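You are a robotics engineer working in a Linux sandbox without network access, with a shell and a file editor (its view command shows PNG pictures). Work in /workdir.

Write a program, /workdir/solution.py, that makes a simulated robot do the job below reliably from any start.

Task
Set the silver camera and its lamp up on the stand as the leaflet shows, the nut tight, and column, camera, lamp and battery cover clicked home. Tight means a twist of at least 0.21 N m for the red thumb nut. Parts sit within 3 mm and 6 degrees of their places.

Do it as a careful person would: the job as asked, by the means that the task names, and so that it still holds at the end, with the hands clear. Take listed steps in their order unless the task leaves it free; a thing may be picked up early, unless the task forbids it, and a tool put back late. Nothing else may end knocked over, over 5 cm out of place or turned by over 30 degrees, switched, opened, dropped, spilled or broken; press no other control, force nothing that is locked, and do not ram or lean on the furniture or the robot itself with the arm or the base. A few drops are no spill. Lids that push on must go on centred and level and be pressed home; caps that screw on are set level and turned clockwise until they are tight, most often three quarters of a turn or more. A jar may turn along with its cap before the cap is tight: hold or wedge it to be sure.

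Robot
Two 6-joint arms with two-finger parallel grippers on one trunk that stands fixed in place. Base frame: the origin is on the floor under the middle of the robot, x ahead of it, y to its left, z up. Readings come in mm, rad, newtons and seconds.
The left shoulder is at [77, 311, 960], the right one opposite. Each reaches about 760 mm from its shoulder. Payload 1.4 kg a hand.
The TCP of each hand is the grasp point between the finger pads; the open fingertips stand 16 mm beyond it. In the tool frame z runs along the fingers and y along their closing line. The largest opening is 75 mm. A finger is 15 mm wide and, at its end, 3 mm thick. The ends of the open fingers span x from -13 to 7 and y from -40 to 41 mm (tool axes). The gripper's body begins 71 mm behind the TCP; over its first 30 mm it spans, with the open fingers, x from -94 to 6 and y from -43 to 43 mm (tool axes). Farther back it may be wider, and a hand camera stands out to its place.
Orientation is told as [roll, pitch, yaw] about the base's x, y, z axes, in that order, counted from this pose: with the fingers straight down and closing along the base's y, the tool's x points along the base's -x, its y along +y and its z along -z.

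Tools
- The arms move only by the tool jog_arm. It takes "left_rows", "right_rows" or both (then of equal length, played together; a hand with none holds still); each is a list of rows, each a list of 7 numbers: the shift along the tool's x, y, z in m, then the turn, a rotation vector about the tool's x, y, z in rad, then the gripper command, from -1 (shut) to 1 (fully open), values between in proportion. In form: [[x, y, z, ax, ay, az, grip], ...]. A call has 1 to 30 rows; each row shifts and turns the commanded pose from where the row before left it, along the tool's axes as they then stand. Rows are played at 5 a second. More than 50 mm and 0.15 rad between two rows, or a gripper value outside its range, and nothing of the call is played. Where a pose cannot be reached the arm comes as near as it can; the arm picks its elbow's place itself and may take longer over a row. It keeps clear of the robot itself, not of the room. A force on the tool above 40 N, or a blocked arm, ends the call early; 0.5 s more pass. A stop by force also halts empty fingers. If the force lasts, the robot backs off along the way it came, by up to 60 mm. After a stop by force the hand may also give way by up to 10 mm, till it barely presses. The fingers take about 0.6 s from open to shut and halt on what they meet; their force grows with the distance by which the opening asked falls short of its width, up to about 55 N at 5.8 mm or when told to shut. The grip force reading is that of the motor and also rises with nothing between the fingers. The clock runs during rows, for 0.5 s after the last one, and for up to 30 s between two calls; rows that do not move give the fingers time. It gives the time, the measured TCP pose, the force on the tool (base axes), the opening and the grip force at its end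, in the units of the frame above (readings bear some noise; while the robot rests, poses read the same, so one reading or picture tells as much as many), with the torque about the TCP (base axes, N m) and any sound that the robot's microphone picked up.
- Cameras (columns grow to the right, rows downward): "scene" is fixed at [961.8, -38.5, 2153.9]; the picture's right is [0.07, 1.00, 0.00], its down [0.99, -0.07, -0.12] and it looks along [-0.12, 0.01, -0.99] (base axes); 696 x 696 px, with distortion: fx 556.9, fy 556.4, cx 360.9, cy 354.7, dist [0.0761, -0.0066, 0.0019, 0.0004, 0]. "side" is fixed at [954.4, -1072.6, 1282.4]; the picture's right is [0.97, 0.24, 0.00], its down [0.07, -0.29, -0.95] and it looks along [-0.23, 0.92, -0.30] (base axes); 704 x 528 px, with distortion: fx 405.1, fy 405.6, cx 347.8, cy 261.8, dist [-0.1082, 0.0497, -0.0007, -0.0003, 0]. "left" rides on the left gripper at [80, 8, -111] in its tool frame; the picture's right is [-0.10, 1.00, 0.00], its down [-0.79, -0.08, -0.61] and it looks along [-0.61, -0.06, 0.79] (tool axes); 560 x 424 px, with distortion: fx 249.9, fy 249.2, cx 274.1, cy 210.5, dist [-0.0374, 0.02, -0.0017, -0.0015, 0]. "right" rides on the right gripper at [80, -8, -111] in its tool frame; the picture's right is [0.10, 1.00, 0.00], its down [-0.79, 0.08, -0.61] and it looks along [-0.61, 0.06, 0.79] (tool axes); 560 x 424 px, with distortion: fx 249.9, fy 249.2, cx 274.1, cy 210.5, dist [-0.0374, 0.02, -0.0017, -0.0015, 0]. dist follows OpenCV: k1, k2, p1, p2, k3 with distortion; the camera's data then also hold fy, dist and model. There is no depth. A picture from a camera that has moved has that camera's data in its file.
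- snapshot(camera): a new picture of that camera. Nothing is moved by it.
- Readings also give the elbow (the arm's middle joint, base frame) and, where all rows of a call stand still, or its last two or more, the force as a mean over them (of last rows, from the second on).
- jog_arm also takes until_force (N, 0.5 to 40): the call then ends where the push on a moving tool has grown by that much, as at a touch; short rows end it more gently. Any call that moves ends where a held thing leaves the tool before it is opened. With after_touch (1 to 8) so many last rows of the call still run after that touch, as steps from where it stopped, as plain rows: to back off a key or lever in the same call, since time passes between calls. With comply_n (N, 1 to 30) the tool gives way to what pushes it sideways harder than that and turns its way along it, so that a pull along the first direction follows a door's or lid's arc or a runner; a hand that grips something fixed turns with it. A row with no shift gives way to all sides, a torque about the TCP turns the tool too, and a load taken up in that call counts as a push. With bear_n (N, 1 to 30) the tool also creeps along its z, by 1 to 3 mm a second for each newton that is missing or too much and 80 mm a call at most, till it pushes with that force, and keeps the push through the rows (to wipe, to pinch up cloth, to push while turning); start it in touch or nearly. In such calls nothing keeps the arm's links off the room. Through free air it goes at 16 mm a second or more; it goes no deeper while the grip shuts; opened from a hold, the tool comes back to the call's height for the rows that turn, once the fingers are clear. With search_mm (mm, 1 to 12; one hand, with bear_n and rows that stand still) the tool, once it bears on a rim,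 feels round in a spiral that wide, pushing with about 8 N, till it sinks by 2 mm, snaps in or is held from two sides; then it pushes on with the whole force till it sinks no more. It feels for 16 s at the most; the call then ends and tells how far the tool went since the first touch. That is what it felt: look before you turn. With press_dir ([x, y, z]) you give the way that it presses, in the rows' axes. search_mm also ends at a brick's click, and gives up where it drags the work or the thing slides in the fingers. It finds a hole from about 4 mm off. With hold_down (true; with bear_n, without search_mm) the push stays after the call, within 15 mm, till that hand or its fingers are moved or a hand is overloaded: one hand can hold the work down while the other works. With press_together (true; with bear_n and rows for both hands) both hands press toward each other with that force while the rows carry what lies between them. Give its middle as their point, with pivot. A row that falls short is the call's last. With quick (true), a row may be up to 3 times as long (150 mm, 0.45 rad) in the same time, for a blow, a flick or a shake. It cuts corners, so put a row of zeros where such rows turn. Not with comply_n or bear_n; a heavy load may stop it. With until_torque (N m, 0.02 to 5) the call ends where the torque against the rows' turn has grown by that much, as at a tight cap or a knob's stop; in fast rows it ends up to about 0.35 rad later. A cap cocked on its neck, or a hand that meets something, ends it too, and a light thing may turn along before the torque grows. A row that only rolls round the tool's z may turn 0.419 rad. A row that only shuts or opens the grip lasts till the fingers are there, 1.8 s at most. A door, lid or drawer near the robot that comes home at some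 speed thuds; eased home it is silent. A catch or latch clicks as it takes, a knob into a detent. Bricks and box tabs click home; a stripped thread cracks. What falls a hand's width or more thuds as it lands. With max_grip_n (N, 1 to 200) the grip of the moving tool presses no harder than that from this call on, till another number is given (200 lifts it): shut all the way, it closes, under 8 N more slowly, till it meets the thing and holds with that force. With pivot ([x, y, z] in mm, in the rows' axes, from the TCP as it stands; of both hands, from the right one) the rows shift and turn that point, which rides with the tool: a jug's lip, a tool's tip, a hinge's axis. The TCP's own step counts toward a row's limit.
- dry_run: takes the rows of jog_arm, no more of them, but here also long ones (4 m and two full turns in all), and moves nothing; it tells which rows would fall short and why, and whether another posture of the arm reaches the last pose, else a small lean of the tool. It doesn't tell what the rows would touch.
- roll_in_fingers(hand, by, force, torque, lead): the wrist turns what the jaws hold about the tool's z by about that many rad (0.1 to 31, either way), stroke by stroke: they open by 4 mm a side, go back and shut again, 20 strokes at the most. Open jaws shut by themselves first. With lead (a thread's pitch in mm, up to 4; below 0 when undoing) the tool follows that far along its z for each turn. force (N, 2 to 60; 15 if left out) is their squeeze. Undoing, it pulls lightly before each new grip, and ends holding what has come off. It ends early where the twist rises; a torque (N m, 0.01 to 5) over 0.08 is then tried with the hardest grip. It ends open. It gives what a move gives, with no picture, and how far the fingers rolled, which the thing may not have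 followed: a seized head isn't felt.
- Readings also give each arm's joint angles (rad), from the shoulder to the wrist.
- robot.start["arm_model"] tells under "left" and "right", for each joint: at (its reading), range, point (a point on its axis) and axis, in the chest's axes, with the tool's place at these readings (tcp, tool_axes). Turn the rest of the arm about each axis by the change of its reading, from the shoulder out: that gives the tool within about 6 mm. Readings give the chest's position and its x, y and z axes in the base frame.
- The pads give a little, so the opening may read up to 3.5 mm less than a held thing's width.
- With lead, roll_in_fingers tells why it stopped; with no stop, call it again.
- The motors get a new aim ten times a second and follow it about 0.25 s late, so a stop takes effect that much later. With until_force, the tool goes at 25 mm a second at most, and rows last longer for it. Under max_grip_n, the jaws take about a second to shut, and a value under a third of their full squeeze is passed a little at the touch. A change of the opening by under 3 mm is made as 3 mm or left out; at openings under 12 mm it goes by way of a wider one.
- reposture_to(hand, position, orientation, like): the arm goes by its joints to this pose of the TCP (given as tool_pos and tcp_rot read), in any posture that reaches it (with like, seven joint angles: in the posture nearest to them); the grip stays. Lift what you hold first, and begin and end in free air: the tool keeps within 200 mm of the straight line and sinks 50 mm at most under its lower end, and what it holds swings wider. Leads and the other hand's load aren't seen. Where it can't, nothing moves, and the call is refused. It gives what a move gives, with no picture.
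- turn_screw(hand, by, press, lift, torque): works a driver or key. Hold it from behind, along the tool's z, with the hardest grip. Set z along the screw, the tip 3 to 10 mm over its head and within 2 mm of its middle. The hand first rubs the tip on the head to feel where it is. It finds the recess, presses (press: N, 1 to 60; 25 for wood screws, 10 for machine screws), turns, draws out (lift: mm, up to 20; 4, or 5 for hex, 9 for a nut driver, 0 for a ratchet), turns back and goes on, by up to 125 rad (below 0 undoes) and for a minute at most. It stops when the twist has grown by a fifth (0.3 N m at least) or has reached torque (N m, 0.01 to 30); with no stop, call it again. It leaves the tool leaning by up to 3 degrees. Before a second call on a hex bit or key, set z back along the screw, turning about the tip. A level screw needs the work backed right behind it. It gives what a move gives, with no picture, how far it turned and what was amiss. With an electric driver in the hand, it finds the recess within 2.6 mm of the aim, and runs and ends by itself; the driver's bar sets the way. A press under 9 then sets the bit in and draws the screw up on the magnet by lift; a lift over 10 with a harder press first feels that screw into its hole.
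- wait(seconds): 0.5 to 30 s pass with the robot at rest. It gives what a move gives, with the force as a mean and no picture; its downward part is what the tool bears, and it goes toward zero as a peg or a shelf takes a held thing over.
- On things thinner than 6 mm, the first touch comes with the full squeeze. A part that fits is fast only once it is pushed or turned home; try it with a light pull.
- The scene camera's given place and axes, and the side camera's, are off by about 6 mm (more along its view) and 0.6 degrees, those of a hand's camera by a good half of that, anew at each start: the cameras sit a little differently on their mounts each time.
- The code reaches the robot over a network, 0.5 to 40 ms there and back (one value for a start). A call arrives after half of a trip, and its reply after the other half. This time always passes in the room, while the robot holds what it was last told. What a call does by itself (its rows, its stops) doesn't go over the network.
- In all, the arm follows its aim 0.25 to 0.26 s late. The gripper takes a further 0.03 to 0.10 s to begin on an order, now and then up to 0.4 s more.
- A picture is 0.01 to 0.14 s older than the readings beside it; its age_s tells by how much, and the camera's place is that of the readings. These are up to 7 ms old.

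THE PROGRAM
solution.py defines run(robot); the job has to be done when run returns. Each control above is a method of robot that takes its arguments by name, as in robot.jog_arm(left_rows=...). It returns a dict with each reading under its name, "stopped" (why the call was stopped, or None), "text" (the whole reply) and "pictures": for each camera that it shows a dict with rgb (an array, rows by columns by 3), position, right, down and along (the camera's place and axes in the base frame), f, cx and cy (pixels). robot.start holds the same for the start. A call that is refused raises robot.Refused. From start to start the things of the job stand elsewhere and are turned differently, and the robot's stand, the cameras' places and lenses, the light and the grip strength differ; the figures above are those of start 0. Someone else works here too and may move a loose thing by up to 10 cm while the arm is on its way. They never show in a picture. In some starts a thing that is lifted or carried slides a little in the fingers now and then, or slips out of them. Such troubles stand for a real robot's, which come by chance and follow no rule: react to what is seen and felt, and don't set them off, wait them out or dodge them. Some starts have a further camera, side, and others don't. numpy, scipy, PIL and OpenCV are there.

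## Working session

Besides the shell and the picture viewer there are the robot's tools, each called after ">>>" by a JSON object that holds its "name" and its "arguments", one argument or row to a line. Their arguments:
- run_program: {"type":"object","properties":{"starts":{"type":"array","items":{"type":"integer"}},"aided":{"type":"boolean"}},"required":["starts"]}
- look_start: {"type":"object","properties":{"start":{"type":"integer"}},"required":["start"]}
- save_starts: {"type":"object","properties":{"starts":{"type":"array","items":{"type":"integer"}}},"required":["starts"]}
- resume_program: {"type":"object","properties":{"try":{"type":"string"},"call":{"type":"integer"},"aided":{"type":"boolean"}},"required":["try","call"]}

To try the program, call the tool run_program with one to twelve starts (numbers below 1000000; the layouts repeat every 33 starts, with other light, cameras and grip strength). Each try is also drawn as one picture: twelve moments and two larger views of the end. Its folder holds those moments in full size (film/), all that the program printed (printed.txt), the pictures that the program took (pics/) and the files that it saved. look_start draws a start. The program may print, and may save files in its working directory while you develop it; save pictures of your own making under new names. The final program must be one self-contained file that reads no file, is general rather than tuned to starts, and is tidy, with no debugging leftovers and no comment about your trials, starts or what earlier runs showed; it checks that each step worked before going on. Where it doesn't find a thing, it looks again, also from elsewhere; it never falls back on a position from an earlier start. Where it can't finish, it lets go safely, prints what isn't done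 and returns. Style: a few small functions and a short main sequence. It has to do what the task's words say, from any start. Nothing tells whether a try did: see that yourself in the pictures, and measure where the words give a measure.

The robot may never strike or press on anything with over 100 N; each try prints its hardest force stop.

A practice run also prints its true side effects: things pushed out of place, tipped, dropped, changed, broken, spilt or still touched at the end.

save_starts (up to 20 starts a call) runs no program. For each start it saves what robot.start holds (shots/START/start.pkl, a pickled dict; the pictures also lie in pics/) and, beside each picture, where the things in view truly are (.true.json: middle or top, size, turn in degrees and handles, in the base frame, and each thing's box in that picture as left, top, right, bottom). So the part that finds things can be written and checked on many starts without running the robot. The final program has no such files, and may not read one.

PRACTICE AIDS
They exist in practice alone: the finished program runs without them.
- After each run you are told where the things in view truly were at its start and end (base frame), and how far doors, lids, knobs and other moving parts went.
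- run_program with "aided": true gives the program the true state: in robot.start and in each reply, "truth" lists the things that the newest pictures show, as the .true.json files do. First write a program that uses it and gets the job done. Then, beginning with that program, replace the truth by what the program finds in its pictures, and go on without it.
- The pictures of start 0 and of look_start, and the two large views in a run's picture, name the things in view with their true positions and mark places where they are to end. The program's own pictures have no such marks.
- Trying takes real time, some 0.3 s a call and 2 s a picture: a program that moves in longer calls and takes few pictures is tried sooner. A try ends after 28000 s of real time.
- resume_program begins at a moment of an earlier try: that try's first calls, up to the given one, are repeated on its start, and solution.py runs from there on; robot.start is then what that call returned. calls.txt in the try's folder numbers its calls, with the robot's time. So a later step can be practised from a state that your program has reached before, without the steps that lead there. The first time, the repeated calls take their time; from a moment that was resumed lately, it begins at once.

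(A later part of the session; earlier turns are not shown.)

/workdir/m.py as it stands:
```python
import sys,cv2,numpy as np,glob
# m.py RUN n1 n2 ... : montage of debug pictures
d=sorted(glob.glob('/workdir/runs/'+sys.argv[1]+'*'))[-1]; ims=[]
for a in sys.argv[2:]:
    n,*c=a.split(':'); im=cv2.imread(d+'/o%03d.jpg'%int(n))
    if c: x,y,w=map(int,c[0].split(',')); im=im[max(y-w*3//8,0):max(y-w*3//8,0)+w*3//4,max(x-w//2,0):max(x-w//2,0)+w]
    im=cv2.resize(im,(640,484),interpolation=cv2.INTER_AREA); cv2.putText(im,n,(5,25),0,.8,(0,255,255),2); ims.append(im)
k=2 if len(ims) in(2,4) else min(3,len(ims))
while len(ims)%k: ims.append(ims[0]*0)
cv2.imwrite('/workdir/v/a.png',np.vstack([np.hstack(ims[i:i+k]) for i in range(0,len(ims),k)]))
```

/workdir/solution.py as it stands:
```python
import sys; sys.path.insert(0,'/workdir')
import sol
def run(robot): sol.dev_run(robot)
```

>>> {"name": "run_program", "arguments": {
  "starts": [33,45,48,51,53,57]
}}

```text
start 33: the program ran to its end; ended at 1334 s after 797 calls; force stops 0; side effects: none; picture: runs/041_start33/film.png
truly, at the start (base frame, mm): photo stand foot middle [577.0, 52.0, 782.0], turned -91.0 degrees; camera bracket middle [431.0, 65.0, 782.0], turned -122.0 degrees; green battery middle [392.0, -198.0, 785.0], turned -26.0 degrees; green battery middle [556.0, -68.0, 785.0], turned 138.0 degrees; amber filter middle [467.0, -158.0, 807.0], turned -93.0 degrees; white diffuser middle [467.0, -248.0, 816.0], turned -93.0 degrees; square column middle [549.0, -147.0, 831.0], turned -93.0 degrees; red thumb nut middle [418.0, 255.0, 768.0], turned 34.0 degrees; silver camera middle [581.0, 198.0, 782.0], turned 173.0 degrees; black photo lamp middle [492.0, 290.0, 795.0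], turned -90.0 degrees; blue battery cover middle [486.0, 208.0, 766.0], turned 82.0 degrees; blue washing bowl middle [590.0, -430.0, 801.0], turned 0.0 degrees; camera parts holder middle [502.0, -205.0, 771.0], turned -93.0 degrees; photo stand leaflet middle [655.0, 529.0, 893.0], turned -47.0 degrees
truly, at the end (base frame, mm): photo stand foot middle [578.0, 49.0, 782.0], turned -94.0 degrees; camera bracket middle [578.0, 49.0, 891.0], turned -93.0 degrees; green battery middle [574.0, -25.0, 944.0], turned 43.0 degrees; green battery middle [575.0, 5.0, 944.0], turned 144.0 degrees; amber filter middle [467.0, -158.0, 807.0], turned -93.0 degrees; white diffuser middle [467.0, -248.0, 816.0], turned -93.0 degrees; square column middle [578.0, 49.0, 837.0], turned -94.0 degrees; red thumb nut middle [578.0, 49.0, 900.0], turned -134.0 degrees; silver camera middle [581.0, 198.0, 782.0], turned 173.0 degrees; black photo lamp middle [566.0, -10.0, 926.0], turned -92.0 degrees; blue battery cover middle [576.0, -10.0, 969.0], turned 79.0 degrees; camera parts holder middle [502.0, -205.0, 771.0], turned -93.0 degrees; blue washing bowl middle [590.0, -430.0, 801.0], turned 0.0 degrees; bracket rest middle [430.0, 48.0, 767.0], turned -99.0 degrees
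Trouble: the lamp does not go in.
Trouble: the lamp does not go in.
Trouble: the lamp does not go in.
Trouble: no way to press on the cover.
Trouble: no way to press on the cover.
Trouble: no way to press on the cover.
Trouble: no way to press on the cover.
Trouble: no way to press on the cover.
Trouble: no way to press on the cover.
Trouble: no way to press on the cover.
Trouble: no way to press on the cover.
GAVE UP at step 7

start 45: the program ran to its end; ended at 405 s after 212 calls; force stops 0; side effects: none; picture: runs/041_start45/film.png
truly, at the start (base frame, mm): photo stand foot middle [513.0, 71.0, 782.0], turned -86.0 degrees; camera bracket middle [376.0, 99.0, 782.0], turned -80.0 degrees; green battery middle [436.0, -293.0, 785.0], turned 77.0 degrees; green battery middle [530.0, -271.0, 785.0], turned -105.0 degrees; amber filter middle [477.0, -126.0, 807.0], turned -82.0 degrees; white diffuser middle [493.0, -215.0, 816.0], turned -82.0 degrees; square column middle [556.0, -99.0, 831.0], turned -82.0 degrees; red thumb nut middle [500.0, 250.0, 768.0], turned -98.0 degrees; silver camera middle [568.0, 233.0, 782.0], turned 75.0 degrees; black photo lamp middle [428.0, 260.0, 784.0], turned 2.0 degrees; blue battery cover middle [359.0, 359.0, 766.0], turned 90.0 degrees; blue washing bowl middle [540.0, -430.0, 801.0], turned 0.0 degrees; photo stand leaflet middle [605.0, 528.0, 893.0], turned -48.0 degrees; camera parts holder middle [520.0, -165.0, 771.0], turned -82.0 degrees
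truly, at the end (base frame, mm): photo stand foot middle [513.0, 70.0, 782.0], turned -86.0 degrees; camera bracket middle [453.0, 349.0, 860.0], turned 69.0 degrees; green battery middle [436.0, -293.0, 785.0], turned 77.0 degrees; green battery middle [530.0, -271.0, 785.0], turned -105.0 degrees; amber filter middle [477.0, -126.0, 807.0], turned -82.0 degrees; white diffuser middle [493.0, -215.0, 816.0], turned -82.0 degrees; square column middle [513.0, 70.0, 837.0], turned -87.0 degrees; red thumb nut middle [500.0, 250.0, 768.0], turned -98.0 degrees; silver camera middle [568.0, 233.0, 782.0], turned 75.0 degrees; black photo lamp middle [428.0, 260.0, 784.0], turned 2.0 degrees; blue battery cover middle [359.0, 359.0, 766.0], turned 90.0 degrees; bracket rest middle [376.0, 99.0, 767.0], turned -80.0 degrees; blue washing bowl middle [540.0, -430.0, 801.0], turned 0.0 degrees; photo stand leaflet middle [605.0, 528.0, 893.0], turned -48.0 degrees; camera parts holder middle [520.0, -165.0, 771.0], turned -82.0 degrees
Trouble: the bracket does not go in.
Trouble: the bracket does not go in.
Trouble: the bracket is not found.
Trouble: the bracket is not found.
Trouble: the bracket is not found.
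Trouble: the bracket is not found.
Trouble: the bracket is not found.
Trouble: the bracket is not found.
GAVE UP at step 1

start 48: the program ran to its end; ended at 2076 s after 1315 calls; force stops 1, the hardest at 40 N; side effects: none; picture: runs/041_start48/film.png
truly, at the start (base frame, mm): photo stand foot middle [418.0, -65.0, 782.0], turned -71.0 degrees; camera bracket middle [251.0, 52.0, 777.0], turned 92.0 degrees; green battery middle [479.0, -192.0, 785.0], turned 91.0 degrees; green battery middle [244.0, -262.0, 785.0], turned -58.0 degrees; amber filter middle [320.0, -303.0, 807.0], turned -84.0 degrees; white diffuser middle [332.0, -393.0, 816.0], turned -84.0 degrees; square column middle [399.0, -280.0, 831.0], turned -84.0 degrees; red thumb nut middle [480.0, -287.0, 768.0], turned -87.0 degrees; silver camera middle [471.0, 105.0, 790.0], turned -98.0 degrees; black photo lamp middle [336.0, 100.0, 784.0], turned -155.0 degrees; blue battery cover middle [244.0, 248.0, 766.0], turned -100.0 degrees; bracket rest middle [291.0, -90.0, 767.0], turned -90.0 degrees; camera parts holder middle [361.0, -344.0, 771.0], turned -84.0 degrees; glass cake dome middle [670.0, -230.0, 862.0], turned 0.0 degrees; photo stand leaflet middle [505.0, 378.0, 893.0], turned -48.0 degrees; blue washing bowl middle [440.0, -580.0, 801.0], turned 0.0 degrees
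truly, at the end (base frame, mm): photo stand foot middle [375.0, -61.0, 782.0], turned -85.0 degrees; camera bracket middle [375.0, -61.0, 891.0], turned -82.0 degrees; green battery middle [385.0, -135.0, 944.0], turned 8.0 degrees; green battery middle [382.0, -105.0, 944.0], turned -116.0 degrees; amber filter middle [471.0, -91.0, 768.0], turned -54.0 degrees; white diffuser middle [356.0, -125.0, 946.0], turned -82.0 degrees; square column middle [375.0, -61.0, 837.0], turned 96.0 degrees; red thumb nut middle [375.0, -61.0, 900.0], turned 144.0 degrees; silver camera middle [425.0, 184.0, 790.0], turned -47.0 degrees; black photo lamp middle [375.0, -122.0, 926.0], turned -82.0 degrees; blue battery cover middle [383.0, -121.0, 968.0], turned -82.0 degrees; camera parts holder middle [367.0, -345.0, 771.0], turned -84.0 degrees; photo stand leaflet middle [505.0, 378.0, 893.0], turned -48.0 degrees; blue washing bowl middle [440.0, -580.0, 801.0], turned 0.0 degrees; bracket rest middle [291.0, -90.0, 767.0], turned -88.0 degrees; glass cake dome middle [670.0, -230.0, 862.0], turned 0.0 degrees
Trouble: the bracket is not where it was.
Trouble: the right arm was stopped.
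Trouble: no way to bring the bracket to its place.
Trouble: the filter is not seen in its place.
Trouble: the diffuser does not go in.
Trouble: the camera does not go in.
Trouble: the camera does not go in.
Trouble: the camera does not go in.
Trouble: the camera does not go in.
Trouble: the camera does not go in.
Trouble: the camera does not go in.
Trouble: the camera does not go in.
Trouble: the camera does not go in.
GAVE UP at step 10

start 51: the program ran to its end; ended at 305 s after 129 calls; force stops 0; side effects: none; picture: runs/041_start51/film.png
truly, at the start (base frame, mm): photo stand foot middle [540.0, 31.0, 782.0], turned -93.0 degrees; camera bracket middle [381.0, 63.0, 778.0], turned -124.0 degrees; green battery middle [416.0, -297.0, 785.0], turned 76.0 degrees; green battery middle [329.0, -119.0, 767.0], turned -107.0 degrees; amber filter middle [405.0, -130.0, 807.0], turned -90.0 degrees; white diffuser middle [408.0, -220.0, 816.0], turned -90.0 degrees; square column middle [486.0, -115.0, 831.0], turned -90.0 degrees; red thumb nut middle [338.0, 296.0, 768.0], turned -168.0 degrees; silver camera middle [545.0, 225.0, 782.0], turned 136.0 degrees; black photo lamp middle [380.0, 223.0, 784.0], turned -6.0 degrees; blue battery cover middle [351.0, 393.0, 766.0], turned -81.0 degrees; bracket rest middle [397.0, 36.0, 767.0], turned -100.0 degrees; camera parts holder middle [441.0, -175.0, 771.0], turned -90.0 degrees; photo stand leaflet middle [605.0, 528.0, 893.0], turned -48.0 degrees
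truly, at the end (base frame, mm): photo stand foot middle [540.0, 31.0, 782.0], turned -93.0 degrees; camera bracket middle [540.0, 32.0, 891.0], turned -93.0 degrees; green battery middle [416.0, -297.0, 785.0], turned 76.0 degrees; green battery middle [329.0, -119.0, 767.0], turned -107.0 degrees; amber filter middle [405.0, -130.0, 807.0], turned -90.0 degrees; white diffuser middle [408.0, -220.0, 816.0], turned -90.0 degrees; square column middle [540.0, 31.0, 837.0], turned -93.0 degrees; red thumb nut middle [338.0, 296.0, 768.0], turned -168.0 degrees; silver camera middle [545.0, 225.0, 782.0], turned 136.0 degrees; black photo lamp middle [380.0, 223.0, 784.0], turned -6.0 degrees; blue battery cover middle [351.0, 393.0, 766.0], turned -81.0 degrees; camera parts holder middle [441.0, -175.0, 771.0], turned -90.0 degrees; blue washing bowl middle [540.0, -430.0, 801.0], turned 0.0 degrees; photo stand leaflet middle [605.0, 528.0, 893.0], turned -48.0 degrees; bracket rest middle [397.0, 36.0, 767.0], turned -100.0 degrees
Trouble: no way to press on the bracket.
Trouble: no way to press on the bracket.
Trouble: no way to press on the bracket.
Trouble: no way to press on the bracket.
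Trouble: no way to press on the bracket.
Trouble: no way to press on the bracket.
Trouble: no way to press on the bracket.
Trouble: no way to press on the bracket.
GAVE UP at step 1

start 53: the program ran to its end; ended at 484 s after 177 calls; force stops 0; side effects: none; picture: runs/041_start53/film.png
truly, at the start (base frame, mm): photo stand foot middle [541.0, -84.0, 782.0], turned -90.0 degrees; camera bracket middle [429.0, -98.0, 782.0], turned -85.0 degrees; green battery middle [504.0, -441.0, 785.0], turned 43.0 degrees; green battery middle [584.0, -198.0, 785.0], turned 98.0 degrees; amber filter middle [432.0, -274.0, 807.0], turned -86.0 degrees; white diffuser middle [441.0, -364.0, 816.0], turned -86.0 degrees; square column middle [512.0, -254.0, 831.0], turned -86.0 degrees; red thumb nut middle [405.0, 36.0, 768.0], turned 7.0 degrees; silver camera middle [624.0, 85.0, 782.0], turned 84.0 degrees; black photo lamp middle [451.0, 116.0, 795.0], turned -81.0 degrees; blue battery cover middle [550.0, 73.0, 766.0], turned -114.0 degrees; camera parts holder middle [471.0, -317.0, 771.0], turned -86.0 degrees; bracket rest middle [429.0, -98.0, 767.0], turned -85.0 degrees; photo stand leaflet middle [655.0, 378.0, 893.0], turned -48.0 degrees
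truly, at the end (base frame, mm): photo stand foot middle [541.0, -84.0, 782.0], turned -90.0 degrees; camera bracket middle [541.0, -84.0, 891.0], turned -90.0 degrees; green battery middle [504.0, -441.0, 785.0], turned 43.0 degrees; green battery middle [584.0, -199.0, 785.0], turned 99.0 degrees; amber filter middle [432.0, -274.0, 807.0], turned -86.0 degrees; white diffuser middle [441.0, -364.0, 816.0], turned -86.0 degrees; square column middle [541.0, -84.0, 837.0], turned -90.0 degrees; red thumb nut middle [405.0, 36.0, 768.0], turned 7.0 degrees; silver camera middle [624.0, 85.0, 782.0], turned 84.0 degrees; black photo lamp middle [451.0, 116.0, 795.0], turned -81.0 degrees; blue battery cover middle [603.0, -256.0, 766.0], turned -138.0 degrees; camera parts holder middle [471.0, -317.0, 771.0], turned -86.0 degrees; bracket rest middle [429.0, -98.0, 767.0], turned -85.0 degrees; photo stand leaflet middle [655.0, 378.0, 893.0], turned -48.0 degrees
Trouble: the battery is not where it was.
Trouble: the fingers missed the battery.
Trouble: the battery is not where it was.
Trouble: no way to press on the bracket.
Trouble: no way to press on the bracket.
Trouble: no way to press on the bracket.
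Trouble: no way to press on the bracket.
Trouble: no way to press on the bracket.
Trouble: no way to press on the bracket.
Trouble: no way to press on the bracket.
Trouble: no way to press on the bracket.
GAVE UP at step 1

start 57: the program ran to its end; ended at 1477 s after 815 calls; force stops 0; side effects: none; picture: runs/041_start57/film.png
truly, at the start (base frame, mm): photo stand foot middle [492.0, -65.0, 782.0], turned -87.0 degrees; camera bracket middle [339.0, -8.0, 768.0], turned -95.0 degrees; green battery middle [362.0, -338.0, 785.0], turned 162.0 degrees; green battery middle [592.0, -212.0, 785.0], turned 169.0 degrees; amber filter middle [425.0, -259.0, 807.0], turned -91.0 degrees; white diffuser middle [427.0, -349.0, 816.0], turned -91.0 degrees; square column middle [507.0, -245.0, 831.0], turned -91.0 degrees; red thumb nut middle [585.0, -161.0, 768.0], turned -2.0 degrees; silver camera middle [538.0, 103.0, 782.0], turned -14.0 degrees; black photo lamp middle [380.0, 183.0, 795.0], turned -94.0 degrees; blue battery cover middle [362.0, 270.0, 766.0], turned -111.0 degrees; bracket rest middle [374.0, -47.0, 767.0], turned -100.0 degrees; blue washing bowl middle [540.0, -530.0, 801.0], turned 0.0 degrees; camera parts holder middle [461.0, -304.0, 771.0], turned -91.0 degrees
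truly, at the end (base frame, mm): photo stand foot middle [492.0, -65.0, 782.0], turned -87.0 degrees; camera bracket middle [492.0, -65.0, 891.0], turned -85.0 degrees; green battery middle [496.0, -110.0, 944.0], turned -141.0 degrees; green battery middle [498.0, -140.0, 944.0], turned -177.0 degrees; amber filter middle [425.0, -259.0, 807.0], turned -91.0 degrees; white diffuser middle [427.0, -349.0, 816.0], turned -91.0 degrees; square column middle [492.0, -65.0, 837.0], turned -87.0 degrees; red thumb nut middle [492.0, -65.0, 900.0], turned -80.0 degrees; silver camera middle [538.0, 103.0, 782.0], turned -14.0 degrees; black photo lamp middle [488.0, -126.0, 926.0], turned -85.0 degrees; blue battery cover middle [494.0, -127.0, 968.0], turned 94.0 degrees; camera parts holder middle [461.0, -304.0, 771.0], turned -91.0 degrees; photo stand leaflet middle [605.0, 428.0, 893.0], turned -48.0 degrees; blue washing bowl middle [540.0, -530.0, 801.0], turned 0.0 degrees; bracket rest middle [375.0, -47.0, 767.0], turned -100.0 degrees
Trouble: the cover is held awkwardly.
Trouble: the cover is not home.
Trouble: the cover is not home.
Trouble: the cover is not home.
Trouble: the cover is not home.
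Trouble: the cover is not home.
Trouble: the cover is not home.
Trouble: the cover is not home.
GAVE UP at step 7
```

```bash
cd /workdir; awk 'NR%14==3' mem.txt; for s in 51 53; do grep -A12 "slide" runs/041_start$s/log.txt | grep "slide\|seated\|fit bracket\|pic o" | tail -7 | cut -c1-130; done; echo; awk '/STEP 7/{f=1} f' runs/041_start57/log.txt | grep "ROUTE\|hover\|feel\|slide\|press\|seated\|snap\|pic o" | cut -c1-130 | sed -n 6,34p
```

```text
18:45:05 2238 15 15 398 15 382 15 349 15 347 15 325 15 269
18:52:06 1531 15 15 440 15 458 15 15 400
18:59:07 1511 15 15 449 16 424 15 433
19:06:07 872 15 16 560
  slide [-0.7 2.4 7.6 0.5 0.2 0.2] [-3.5 -3.3 6.7]
  pic o020 call 92
  seated column True [-0.013 -0.025 -0.091 0.117 0.064 -0.066]
  slide [-1.1 0.2 1.2 -0.5 0.4 -0.2] [-8.1 2.2 -2.8]
   fit bracket True q 0.64 n 251 s 2.0 [0.4 1.8 -3.1 0.3 -0.6 -0.3]
  pic o027 call 127
  seated bracket True [0.2 0.1 -3.7 0.2 -0.6 -0.3]
  pic o039 call 146
  seated column True [-0.029 -0.055 0.005 0.219 0.058 0.158]
  pic o040 call 150
  slide [-0.6 -0.6 -0.0 -0.5 -0.4 0.1] [-4.7 -2.8 3.1]
   fit bracket True q 0.67 n 347 s 1.6 [-0.7 0.0 -2.9 0.1 0.8 0.0]
  pic o046 call 176
  seated bracket True [-0.3 -0.0 -3.0 -0.0 0.8 0.1]

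  pic o091 call 612
  pic o092 call 614
  pic o093 call 625
  pic o094 call 627
ROUTE cover 2.45 right 58.0 [0.2 -3.9 9.7] [-0.0 1.0 0.1] left 26.0 [0.0 0.0 7.3] [-0.3 0.0 1.0] right 58.0 [0.0 4.0 9.3] [0.0 1.0
  pic o095 call 629
  pic o096 call 632
  pic o097 call 636
  pic o098 call 645
  pic o099 call 648
  pic o100 call 651
  pic o101 call 653
  pic o102 call 668
  pic o103 call 672
  pic o104 call 673
  pic o105 call 678
  hover [0.2 0.1 11.1 -0.8 0.2 0.3]
  feel 0 [1.3 -2.0 2.4 -0.9 -0.2 0.2] [0.3 0.8 2.8]
  slide [1.3 -2.0 2.4 -0.9 -0.2 0.2] [0.3 0.8 2.8]
  press 18 [0.1 1.0 -0.5]
  press 23 [0.6 -0.1 0.4]
  press 27 [2.7 -1.0 4.9]
  press 31 [2.0 -2.6 3.9]
  pic o106 call 689
  seated cover True [0.013 0.006 -0.294 0.007 -0.188 -0.122]
  pic o107 call 694
  pic o108 call 698
  press 18 [1.6 2.7 4.4]
  press 23 [0.1 1.7 4.1]
```

```bash
cd /workdir; for s in 33 48 57; do echo "# $s"; awk '/==== STEP/{k=$3} /heard/{printf "s%s %s; ",k,$0}' runs/041_start$s/log.txt | sed 's/jog_arm//g; s/  */ /g'; echo; done; awk '/STEP 7/{f=1} /STEP 8/{f=0} f' runs/041_start48/log.txt | grep "hover\|feel\|slide\|press\|seated\|snap" | cut -c1-130; echo; awk '/STEP 7/{f=1} f' runs/041_start33/log.txt | grep "hover\|feel\|slide\|press\|seated\|snap\|pic o" | cut -c1-130 | tail -22 | head -16; grep -h "ROUTE cover" runs/041_start{33,48,57}/log.txt runs/036*/log.txt | cut -c1-170;  rm -f v/a.png; python m.py 041_start57 105:560,480,600 106:560,480,600 108:560,480,600
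```

```text
# 33
s0 [55] ['heard: snap']; s4 [686] ['heard: snap']; 
# 48
s0 [82] ['heard: snap']; s4 [580] ['heard: snap']; s7 [695] ['heard: snap']; s8 [765] ['heard: thud, thud']; 
# 57
s0 [97] ['heard: snap']; s4 [513] ['heard: snap']; 
  hover [0.6 0.8 12.2 0.1 0.0 -0.2]
  feel 0 [-2.6 -2.7 0.7 -0.9 1.2 0.1] [6.2 -6.2 3.2]
  slide [-2.6 -2.7 0.7 -0.9 1.2 0.1] [6.2 -6.2 3.2]
  press 18 [-1.4 0.2 -1.0]
  press 23 [-2.9 2.2 1.0]
  [695] jog_arm ['heard: snap']
  press 27 [-4.4 4.8 -3.2]
  seated cover True [-0.0 0.0 -0.7 -0.1 -0.4 0.0]

  pic o118 call 769
  pic o119 call 776
  pic o120 call 781
  pic o121 call 782
  pic o122 call 785
  hover [-0.4 0.1 10.6 -0.4 -0.2 -0.1]
  feel 0 [-0.0 -0.4 4.3 -0.6 -0.4 -0.1] [0.3 -0.1 2.9]
  slide [-0.0 -0.4 4.3 -0.6 -0.4 -0.1] [0.3 -0.1 2.9]
  press 18 [-1.2 -0.6 0.6]
  press 23 [1.2 0.2 -0.6]
  press 27 [2.1 -1.1 3.1]
  press 31 [1.1 -2.8 5.5]
  pic o123 call 794
  seated cover True [0.1 0.0 0.4 -0.0 -0.0 -0.0]
TROUBLE no way to press on the cover call 794
TROUBLE no way to press on the cover call 794
ROUTE cover 2.23 left 26.0 [0.0 -0.0 9.3] [-0.1 0.0 -1.0] right 58.0 [-0.0 -4.0 9.3] [0.0 1.0 0.0]
ROUTE cover 1.95 left 26.0 [16.0 -0.0 9.3] [0.6 -0.0 -0.8]
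ROUTE cover 2.22 left 26.0 [0.0 0.0 9.3] [0.1 0.0 -1.0] right 58.0 [-0.0 -4.0 9.3] [0.0 1.0 0.0]
ROUTE cover 2.45 right 58.0 [0.2 -3.9 9.7] [-0.0 1.0 0.1] left 26.0 [0.0 0.0 7.3] [-0.3 0.0 1.0] right 58.0 [0.0 4.0 9.3] [0.0 1.0 0.0]
ROUTE cover 0.36 right 58 [-0.2 3.5 10.0] [-0.0 -1.0 0.0]
```

View /workdir/v/a.png

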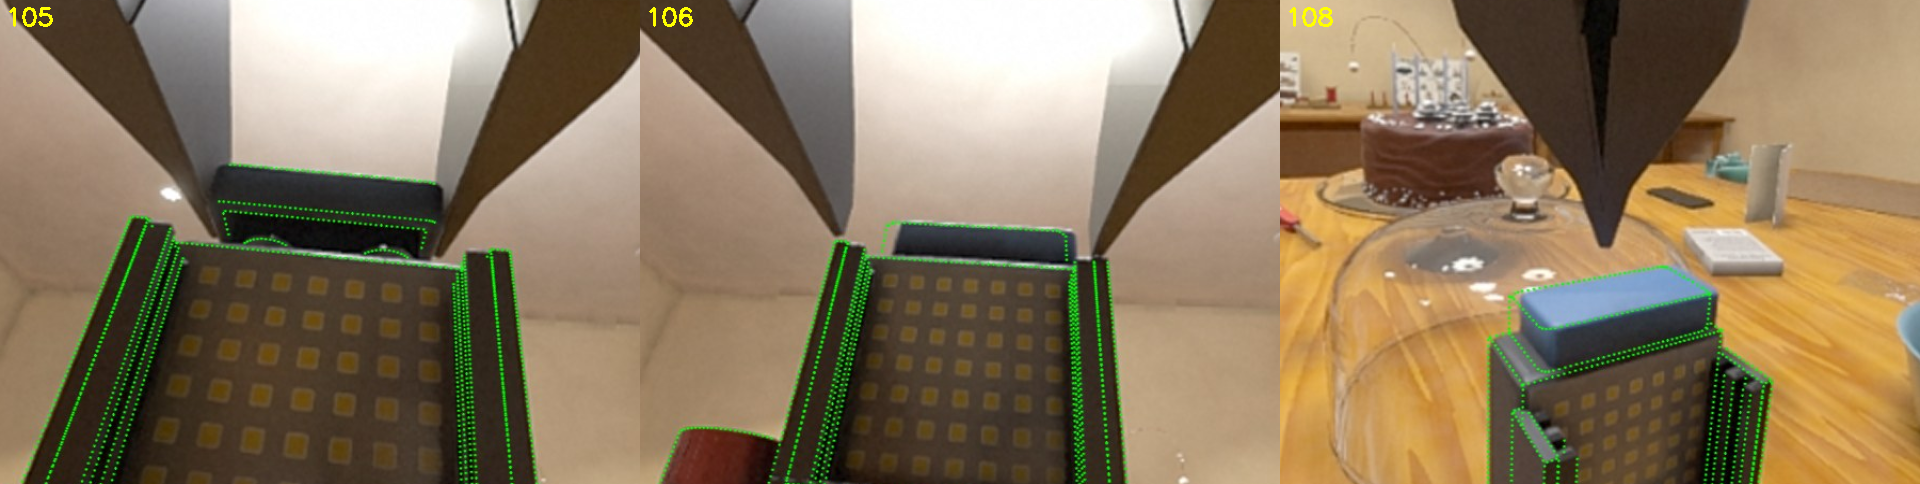

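```bash
cd /workdir; f() { awk "/STEP $2 /{f=1} /STEP $(($2+1)) /{f=0} f" runs/041_start$1/log.txt | grep "ROUTE\|hover\|feel [05]\|slide\|press\|seated\|heard\|TROUBLE\|STOP\|pic o" | awk '/pic o/{p=$2; next} {print p,$0}' | cut -c1-125; }; f 33 4 | head -13; echo; f 45 1 | head -8; f 45 1 | tail -9 | head -3;  rm -f v/a.png; python m.py 041_start33 121:560,480,600 123:560,480,600 $(f 33 4 | grep hover | sed -n 2p | cut -c2-4):560,480,700; cp v/a.png v/b.png;  python m.py 041_start45 $(f 45 1 | grep hover | sed -n '1p;2p;5p' | cut -c2-4); python -c "
import cv2,numpy as np; cv2.imwrite('v/a.png',np.vstack([cv2.imread('v/b.png'),cv2.imread('v/a.png')]))"
```

```text
 ROUTE lamp 0.70 left 69.5 [0.0 6.0 58.0] [0.0 0.8 -0.6]
o067   hover [0.8 -0.9 10.7 0.8 -0.3 -0.0]
o067   feel 0 [0.5 -0.9 8.7 0.3 0.2 0.0] [-5.2 5.2 -2.4]
o068   feel 5 [1.3 1.5 7.3 0.5 -0.2 0.2] [-3.3 2.2 4.2]
o069   hover [-0.3 -0.3 12.1 0.1 0.2 0.3]
o069   feel 0 [-1.6 0.4 7.3 0.4 -0.1 0.3] [8.3 -7.1 1.7]
o070   feel 5 [-0.3 0.8 7.1 0.3 0.0 0.1] [1.3 -3.3 7.0]
o071   hover [-0.2 -0.2 10.5 0.3 0.5 -0.4]
o071   feel 0 [-0.0 0.9 7.0 0.4 0.3 -0.2] [-0.9 1.6 2.0]
o072   feel 5 [0.4 0.5 6.4 0.5 -0.3 0.2] [3.8 -3.2 9.1]
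o072 TROUBLE the lamp does not go in call 546
o073 ROUTE lamp 0.30 left 69.5 [0.1 6.4 57.2] [0.0 0.8 -0.6]
o076   hover [-0.2 0.3 10.8 0.4 0.5 -0.6]

 ROUTE bracket 0.50 left 36 [0.0 0.0 1.0] [0.6 0.0 -0.8]
o022   hover [5.1 6.7 20.6 3.4 0.0 0.1]
o022   feel 0 [4.3 7.1 20.0 1.8 -0.3 -0.4] [-7.5 2.7 1.4]
o023   hover [-0.1 6.0 20.8 3.7 0.4 0.6]
o023   feel 0 [2.8 8.1 19.8 1.7 0.0 -0.6] [-7.5 2.0 -1.1]
o024   hover [3.8 6.1 20.6 3.6 0.6 0.2]
o024   feel 0 [3.2 6.7 19.7 1.4 0.2 -0.5] [-7.5 2.6 1.5]
o024 TROUBLE the bracket does not go in call 143
o030   hover [4.0 6.2 20.7 3.9 -1.4 0.2]
o030   feel 0 [4.0 5.6 20.1 1.4 -0.4 -0.4] [-7.2 1.6 1.1]
o031 TROUBLE the bracket does not go in call 204
```

View /workdir/v/a.png

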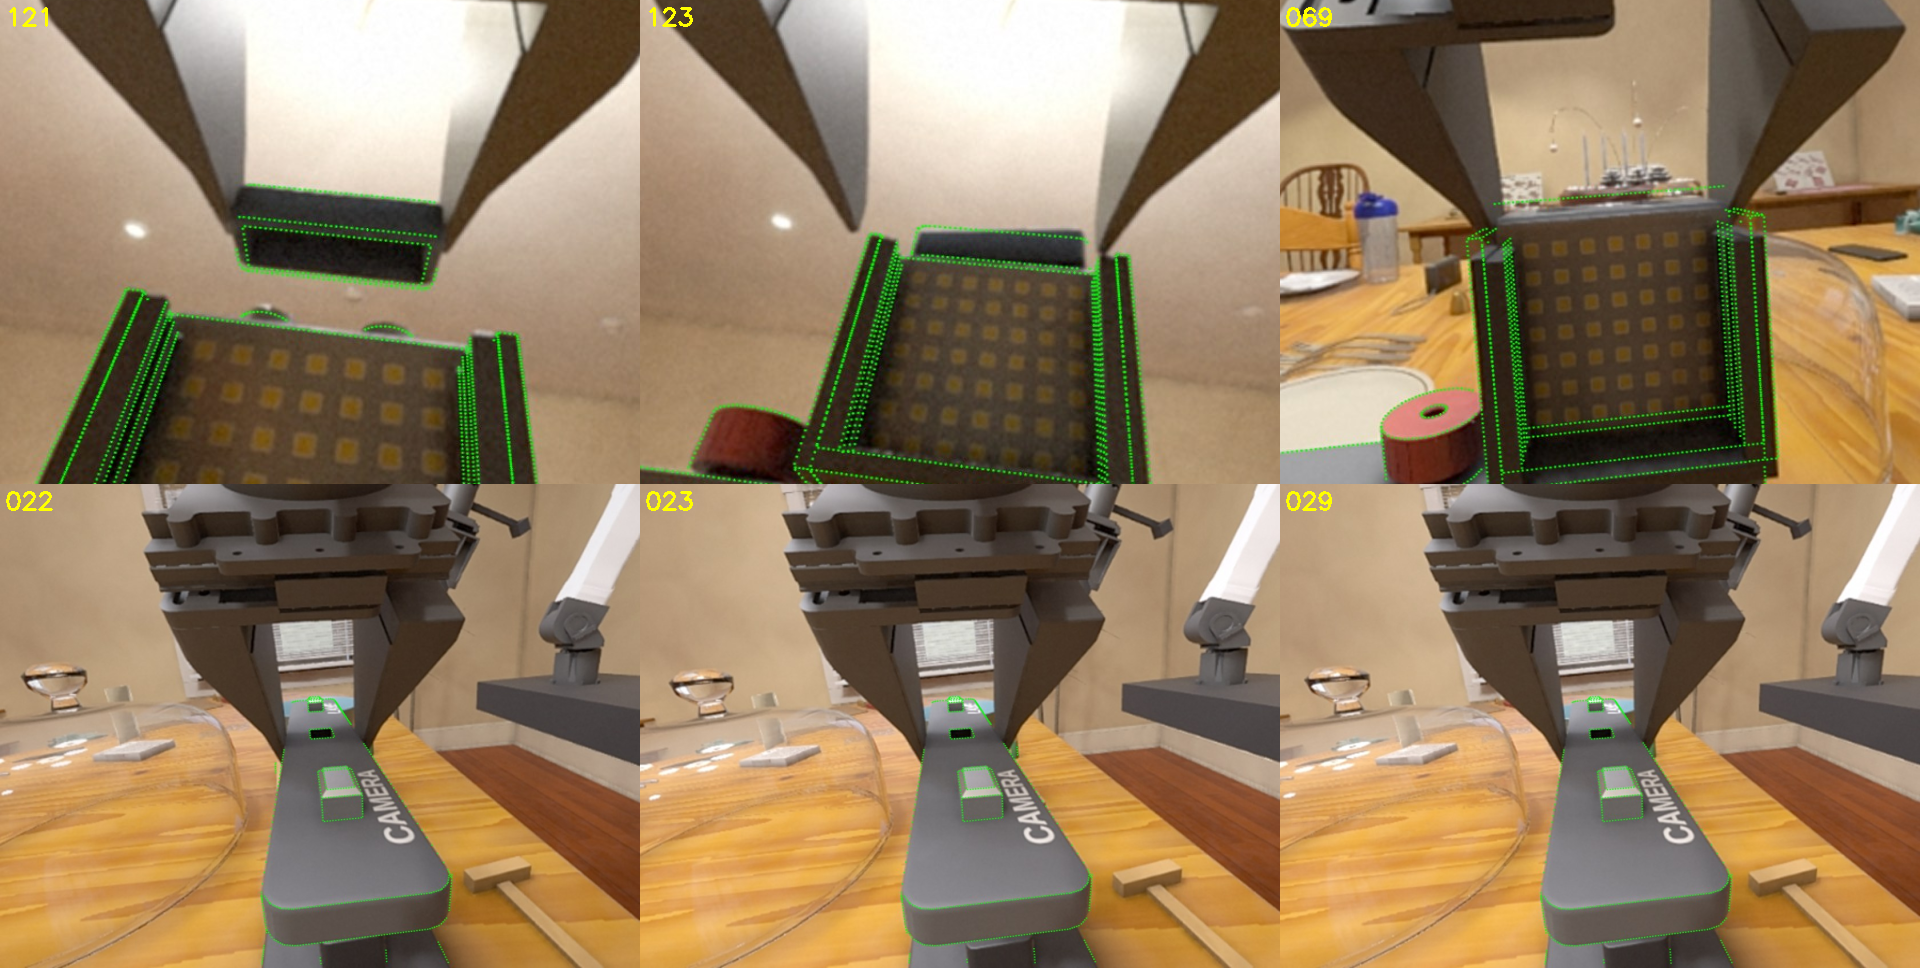

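```bash
cd /workdir; ls; wc -l src/*.py; cat sol.py; cat tr.sh lg.sh; cat ed.py
```

```text
G1.pkl
G2_1.pkl
G2_2.pkl
__pycache__
ba.py
ba0.pkl
ba1.pkl
ba2_1.pkl
ba2_2.pkl
base.py
ck
det.py
dev.py
ed.py
lg.sh
m.py
mem.txt
mont.py
o1
o2
p1.py
p2.py
pics
plot.py
rect.py
runs
shapes0.py
shots
sol.py
solution.py
src
start0
t.py
t1.py
t10.py
t2.py
t3.py
t4.py
t5.py
t6.py
t7.py
t8.py
t9.py
tab.py
tr.sh
v
   184 src/a_geom.py
    39 src/b_hand.py
   198 src/c_vision.py
   127 src/d_parts.py
    88 src/e_chain.py
    73 src/f_belief.py
   175 src/g_arm.py
   139 src/h_find.py
   130 src/i_world.py
   161 src/j_space.py
    89 src/k_grasp.py
   185 src/l_moves.py
   133 src/m_survey.py
   187 src/n_route.py
   226 src/o_fit.py
    70 src/p_main.py
  2204 total
# development harness: executed inside solution.py's namespace
import resource,glob,sys,pickle,time,json,os
for _f in sorted(glob.glob('/workdir/src/[a-y]_*.py')): exec(compile(open(_f).read(),_f,'exec'))
np.set_printoptions(precision=3,suppress=True,linewidth=220)
_LOG=open('log.txt','w',buffering=1) if '/runs/' in os.getcwd() else sys.stdout
def log(*a): print(*[' '.join('%.*f'%(3 if abs(x).max()<.3 else 1,v) for v in x).join('[]') if isinstance(x,np.ndarray) and x.ndim==1 and len(x) else x for x in a],file=_LOG)
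_N=[0]
def debug_picture(bench,pic,camera,s=2):
    _N[0]+=1; view=inv(camera.place())
    im=cv2.resize((255*(pic.rgb[:,:,::-1]/255)**.7).astype(np.uint8),None,fx=s,fy=s,interpolation=cv2.INTER_CUBIC)
    for p in bench.parts:
        l=Outline(pic,p.shape,view@p.place(),bench.occluders(camera,[p]),2.5)
        for x in l.pixels: cv2.circle(im,tuple(np.round((x*s+(s-1)/2)*8).astype(int).tolist()),5,(0,255,0),-1,cv2.LINE_AA,3)
    if camera.parent: im=im[::-1,::-1]
    cv2.imwrite('o%03d.jpg'%_N[0],im,[cv2.IMWRITE_JPEG_QUALITY,88]); log('  pic o%03d'%_N[0],'call',_CALLS[0])
_CALLS=[0]
class Spy:
    def __init__(s,r): s.r=r; s.start=r.start; s.Refused=r.Refused; s.last=r.start; s.truth=None
    def __getattr__(s,n):
        f=getattr(s.r,n)
        def g(**k):
            d=f(**k); _CALLS[0]+=1
            if n=='snapshot': s.truth=d.get('truth')
            if n not in('dry_run','snapshot'):
                s.last=d
                extra=[l for l in d['text'].split('\n') if l and not l.startswith(('stops so far','time_s','left_','right_','chest','left joints allow','right joints allow'))]
                if extra and n!='snapshot': log('  [%d]'%_CALLS[0],n,extra)
            return d
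        return g
NAMES={'photo stand foot':'foot','camera bracket':'bracket','green battery':'battery','amber filter':'filter','white diffuser':'diffuser','square column':'column','red thumb nut':'nut','silver camera':'camera','black photo lamp':'lamp','blue battery cover':'cover','camera parts holder':'holder'}
def truepose(t):
    n=NAMES[t['name']]; T=pose(t['centre'])@turn(Z,t['yaw'])@turn(X,t['tilt'] if t['tilt']>80 else 0)
    return T@pose(-SHAPES[n].middle)
def truth_of(s):
    out={}
    for f in glob.glob(f'/workdir/shots/{s}/pics/*.true.json'):
        for x in json.load(open(f))['things']: out[(x['name'],tuple(x['centre']))]=x
    return list(out.values())
def start_no(): return int(os.getcwd().split('start')[-1].split('_')[0])
def truth_poses(s=None):
    P={}
    for t in truth_of((start_no() if s is None else s)%33):
        if t['name'] in NAMES: n=NAMES[t['name']]; P[n if n not in P else n+'2']=truepose(t)
    return P
def from_truth(bench,s=None):
    for k,T in truth_poses(s).items():
        p=bench.kit[k]; tl=3 if k in('filter','diffuser') else 1 if k in('column','camera') else .05
        a=adjoint(inv(T)@pose(apply(T,p.shape.middle))); p.reset(None,T,a@spread(1,1,.2,tl,tl,1)@a.T); p.known=SURE
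    return bench.kit
def report(B):
    TP=truth_poses(); off=pose(TP['foot'][:3,3]-B.foot.place()[:3,3]); line='REPORT %d off %s'%(start_no(),off[:2,3].round())
    for k,p in B.kit.items():
        if p.known<SURE: line+=' %s:%s'%(k,'MR'[p.known]); continue
        best=(1e9,0,0)
        for kk,T in TP.items():
            if kk.rstrip('2')==p.name:
                for a in np.arange(0,360,{'foot':180,'cover':180,'nut':3,'battery':3}.get(p.name,360)):
                    d=np.linalg.norm(apply(off,p.centre())-apply(T,p.shape.middle)); e=np.linalg.norm(rotvec(inv(T@turn(Z,a))@p.place()))/DEG; best=min(best,(d+e,d,e))
        if best[1]>5 or best[2]>4: line+=' %s(%d,%d)'%(k,*best[1:])
    log(line,'calls',_CALLS[0],'pics',_N[0])
def sc(T): return twist_of(T)/[1,1,1,DEG,DEG,DEG]
def tool(p,az,tilt): return pose(p)@turn(Z,az)@turn(Y,-tilt)@FINGERS_DOWN
def view_pose(t,az,tilt,dist=170,off=22):
    T=tool([0,0,0],az,tilt); a=(37.6-off)*DEG
    return pose(np.array(t)-apply(T,np.array([80,0,-111])+dist*np.array([-np.sin(a),0,np.cos(a)])))@T

class Fake:
    def __init__(s,n): s.start=pickle.load(open(f'/workdir/shots/{n}/start.pkl','rb'))
def bystanders(P):
    f=P['foot'].place()[:3,3]; out=[]
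    s=Shape(); s.solid(np.concatenate([np.c_[disc(d),[z]*20] for d,z in ((300,0),(300,90),(260,140),(160,170),(40,204))])); out.append((s.done(),shift(f[0]+259,f[1]-130,760)))
    for d,h,x,y in ((220,82,25,-485),(200,40,245,185)):
        s=Shape(); s.prism(disc(d),0,h); out.append((s.done(),shift(f[0]+x,f[1]+y,760)))
    s=Shape(); s.solid(np.r_[box_corners(-220,220,-110,100,0,0),box_corners(-220,220,-10,60,275,275)]); out.append((s.done(),shift(f[0]+88,f[1]+478,760)@turn(Z,-48)))
    return out

def save(B,label,*extra):
    os.makedirs('/workdir/ck',exist_ok=True); r=B.robot
    for o in (B,*B.arms): o.robot=None
    name=os.getcwd().split('/')[-1][:3]+'_'+label
    pickle.dump((B,extra,_CALLS[0],_N[0]),open(f'/workdir/ck/{name}.pkl','wb')); log('CHECKPOINT',name,'call',_CALLS[0])
    for o in (B,*B.arms): o.robot=r
def load(robot,name):
    B,extra,_CALLS[0],_N[0]=pickle.load(open(f'/workdir/ck/{name}.pkl','rb'))
    for o in (B,*B.arms): o.robot=robot
    for p in B.kit.values(): p.shape=SHAPES[p.name]
    return (B,*extra)
def dev_run(robot,resume=None):
    robot=Spy(robot)
    if resume: B,seats,k0=load(robot,resume)
    else:
        B=Bench(robot); seats=seats_of(B.kit); k0=-1; find_scenery(B); survey(B); report(B)
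    steps=[(install,seat) for seat in seats]; steps.insert(3,(screw_tight,B.kit['nut']))
    for k in range(k0,len(steps)):
        if k>k0 or not resume: save(B,'%d_%d'%(start_no(),k),seats,k)
        log('==== STEP',k,'call',_CALLS[0],time.strftime('%X'),'MB',resource.getrusage(0).ru_maxrss//1024)
        if not persist(B,*(steps[k] if k>=0 else (make_room,seats))): print('GAVE UP at step',k); break
    with contextlib.suppress(Trouble): hands_off(B)
    log('END call',_CALLS[0],time.strftime('%X'))
#!/bin/bash
# tr.sh RUN : steps and troubles
for d in /workdir/runs/$1*; do echo "# $(basename $d) $(grep REPORT $d/log.txt | cut -d' ' -f3-) $(grep 'STEP' $d/log.txt | tail -1 | awk '{print $NF"MB"}')"; awk '/==== STEP/{k=$3} /pic o/{p=$2} /TROUBLE|BLOCKED|PUSH|^STOP|^END/{sub(/^ +/,""); sub(/TROUBLE (the )?/,""); print "  s"k,p,substr($0,1,90)}' $d/log.txt | head -${N:-14}; grep -A30 Traceback $d/printed.txt | grep -v '^ *[~^]*$' | tail -3 | cut -c1-160; done
#!/bin/bash
# lg.sh RUN [extra filter]
d=$(ls -d runs/$1* | tail -1); cut -c1-${W:-180} $d/log.txt | grep -v "^   fit \|pic o\|group\|STOP\|settled\|at grip${2:+\\|$2}"; grep -v '^ *[~^]*$' $d/printed.txt | tail -3 | cut -c1-200
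def sub(p,*pairs):
    p='/workdir/src/'+p; s=open(p).read()
    for a,b in zip(pairs[::2],pairs[1::2]):
        assert a in s,(p,a[:60]); s=s.replace(a,b)
    open(p,'w').write(s)
def cut(p,a,b,new):
    p='/workdir/src/'+p; s=open(p).read(); i=s.index(a); j=s.index(b,i+1) if b else len(s)
    open(p,'w').write(s[:i]+new+s[j:])
```

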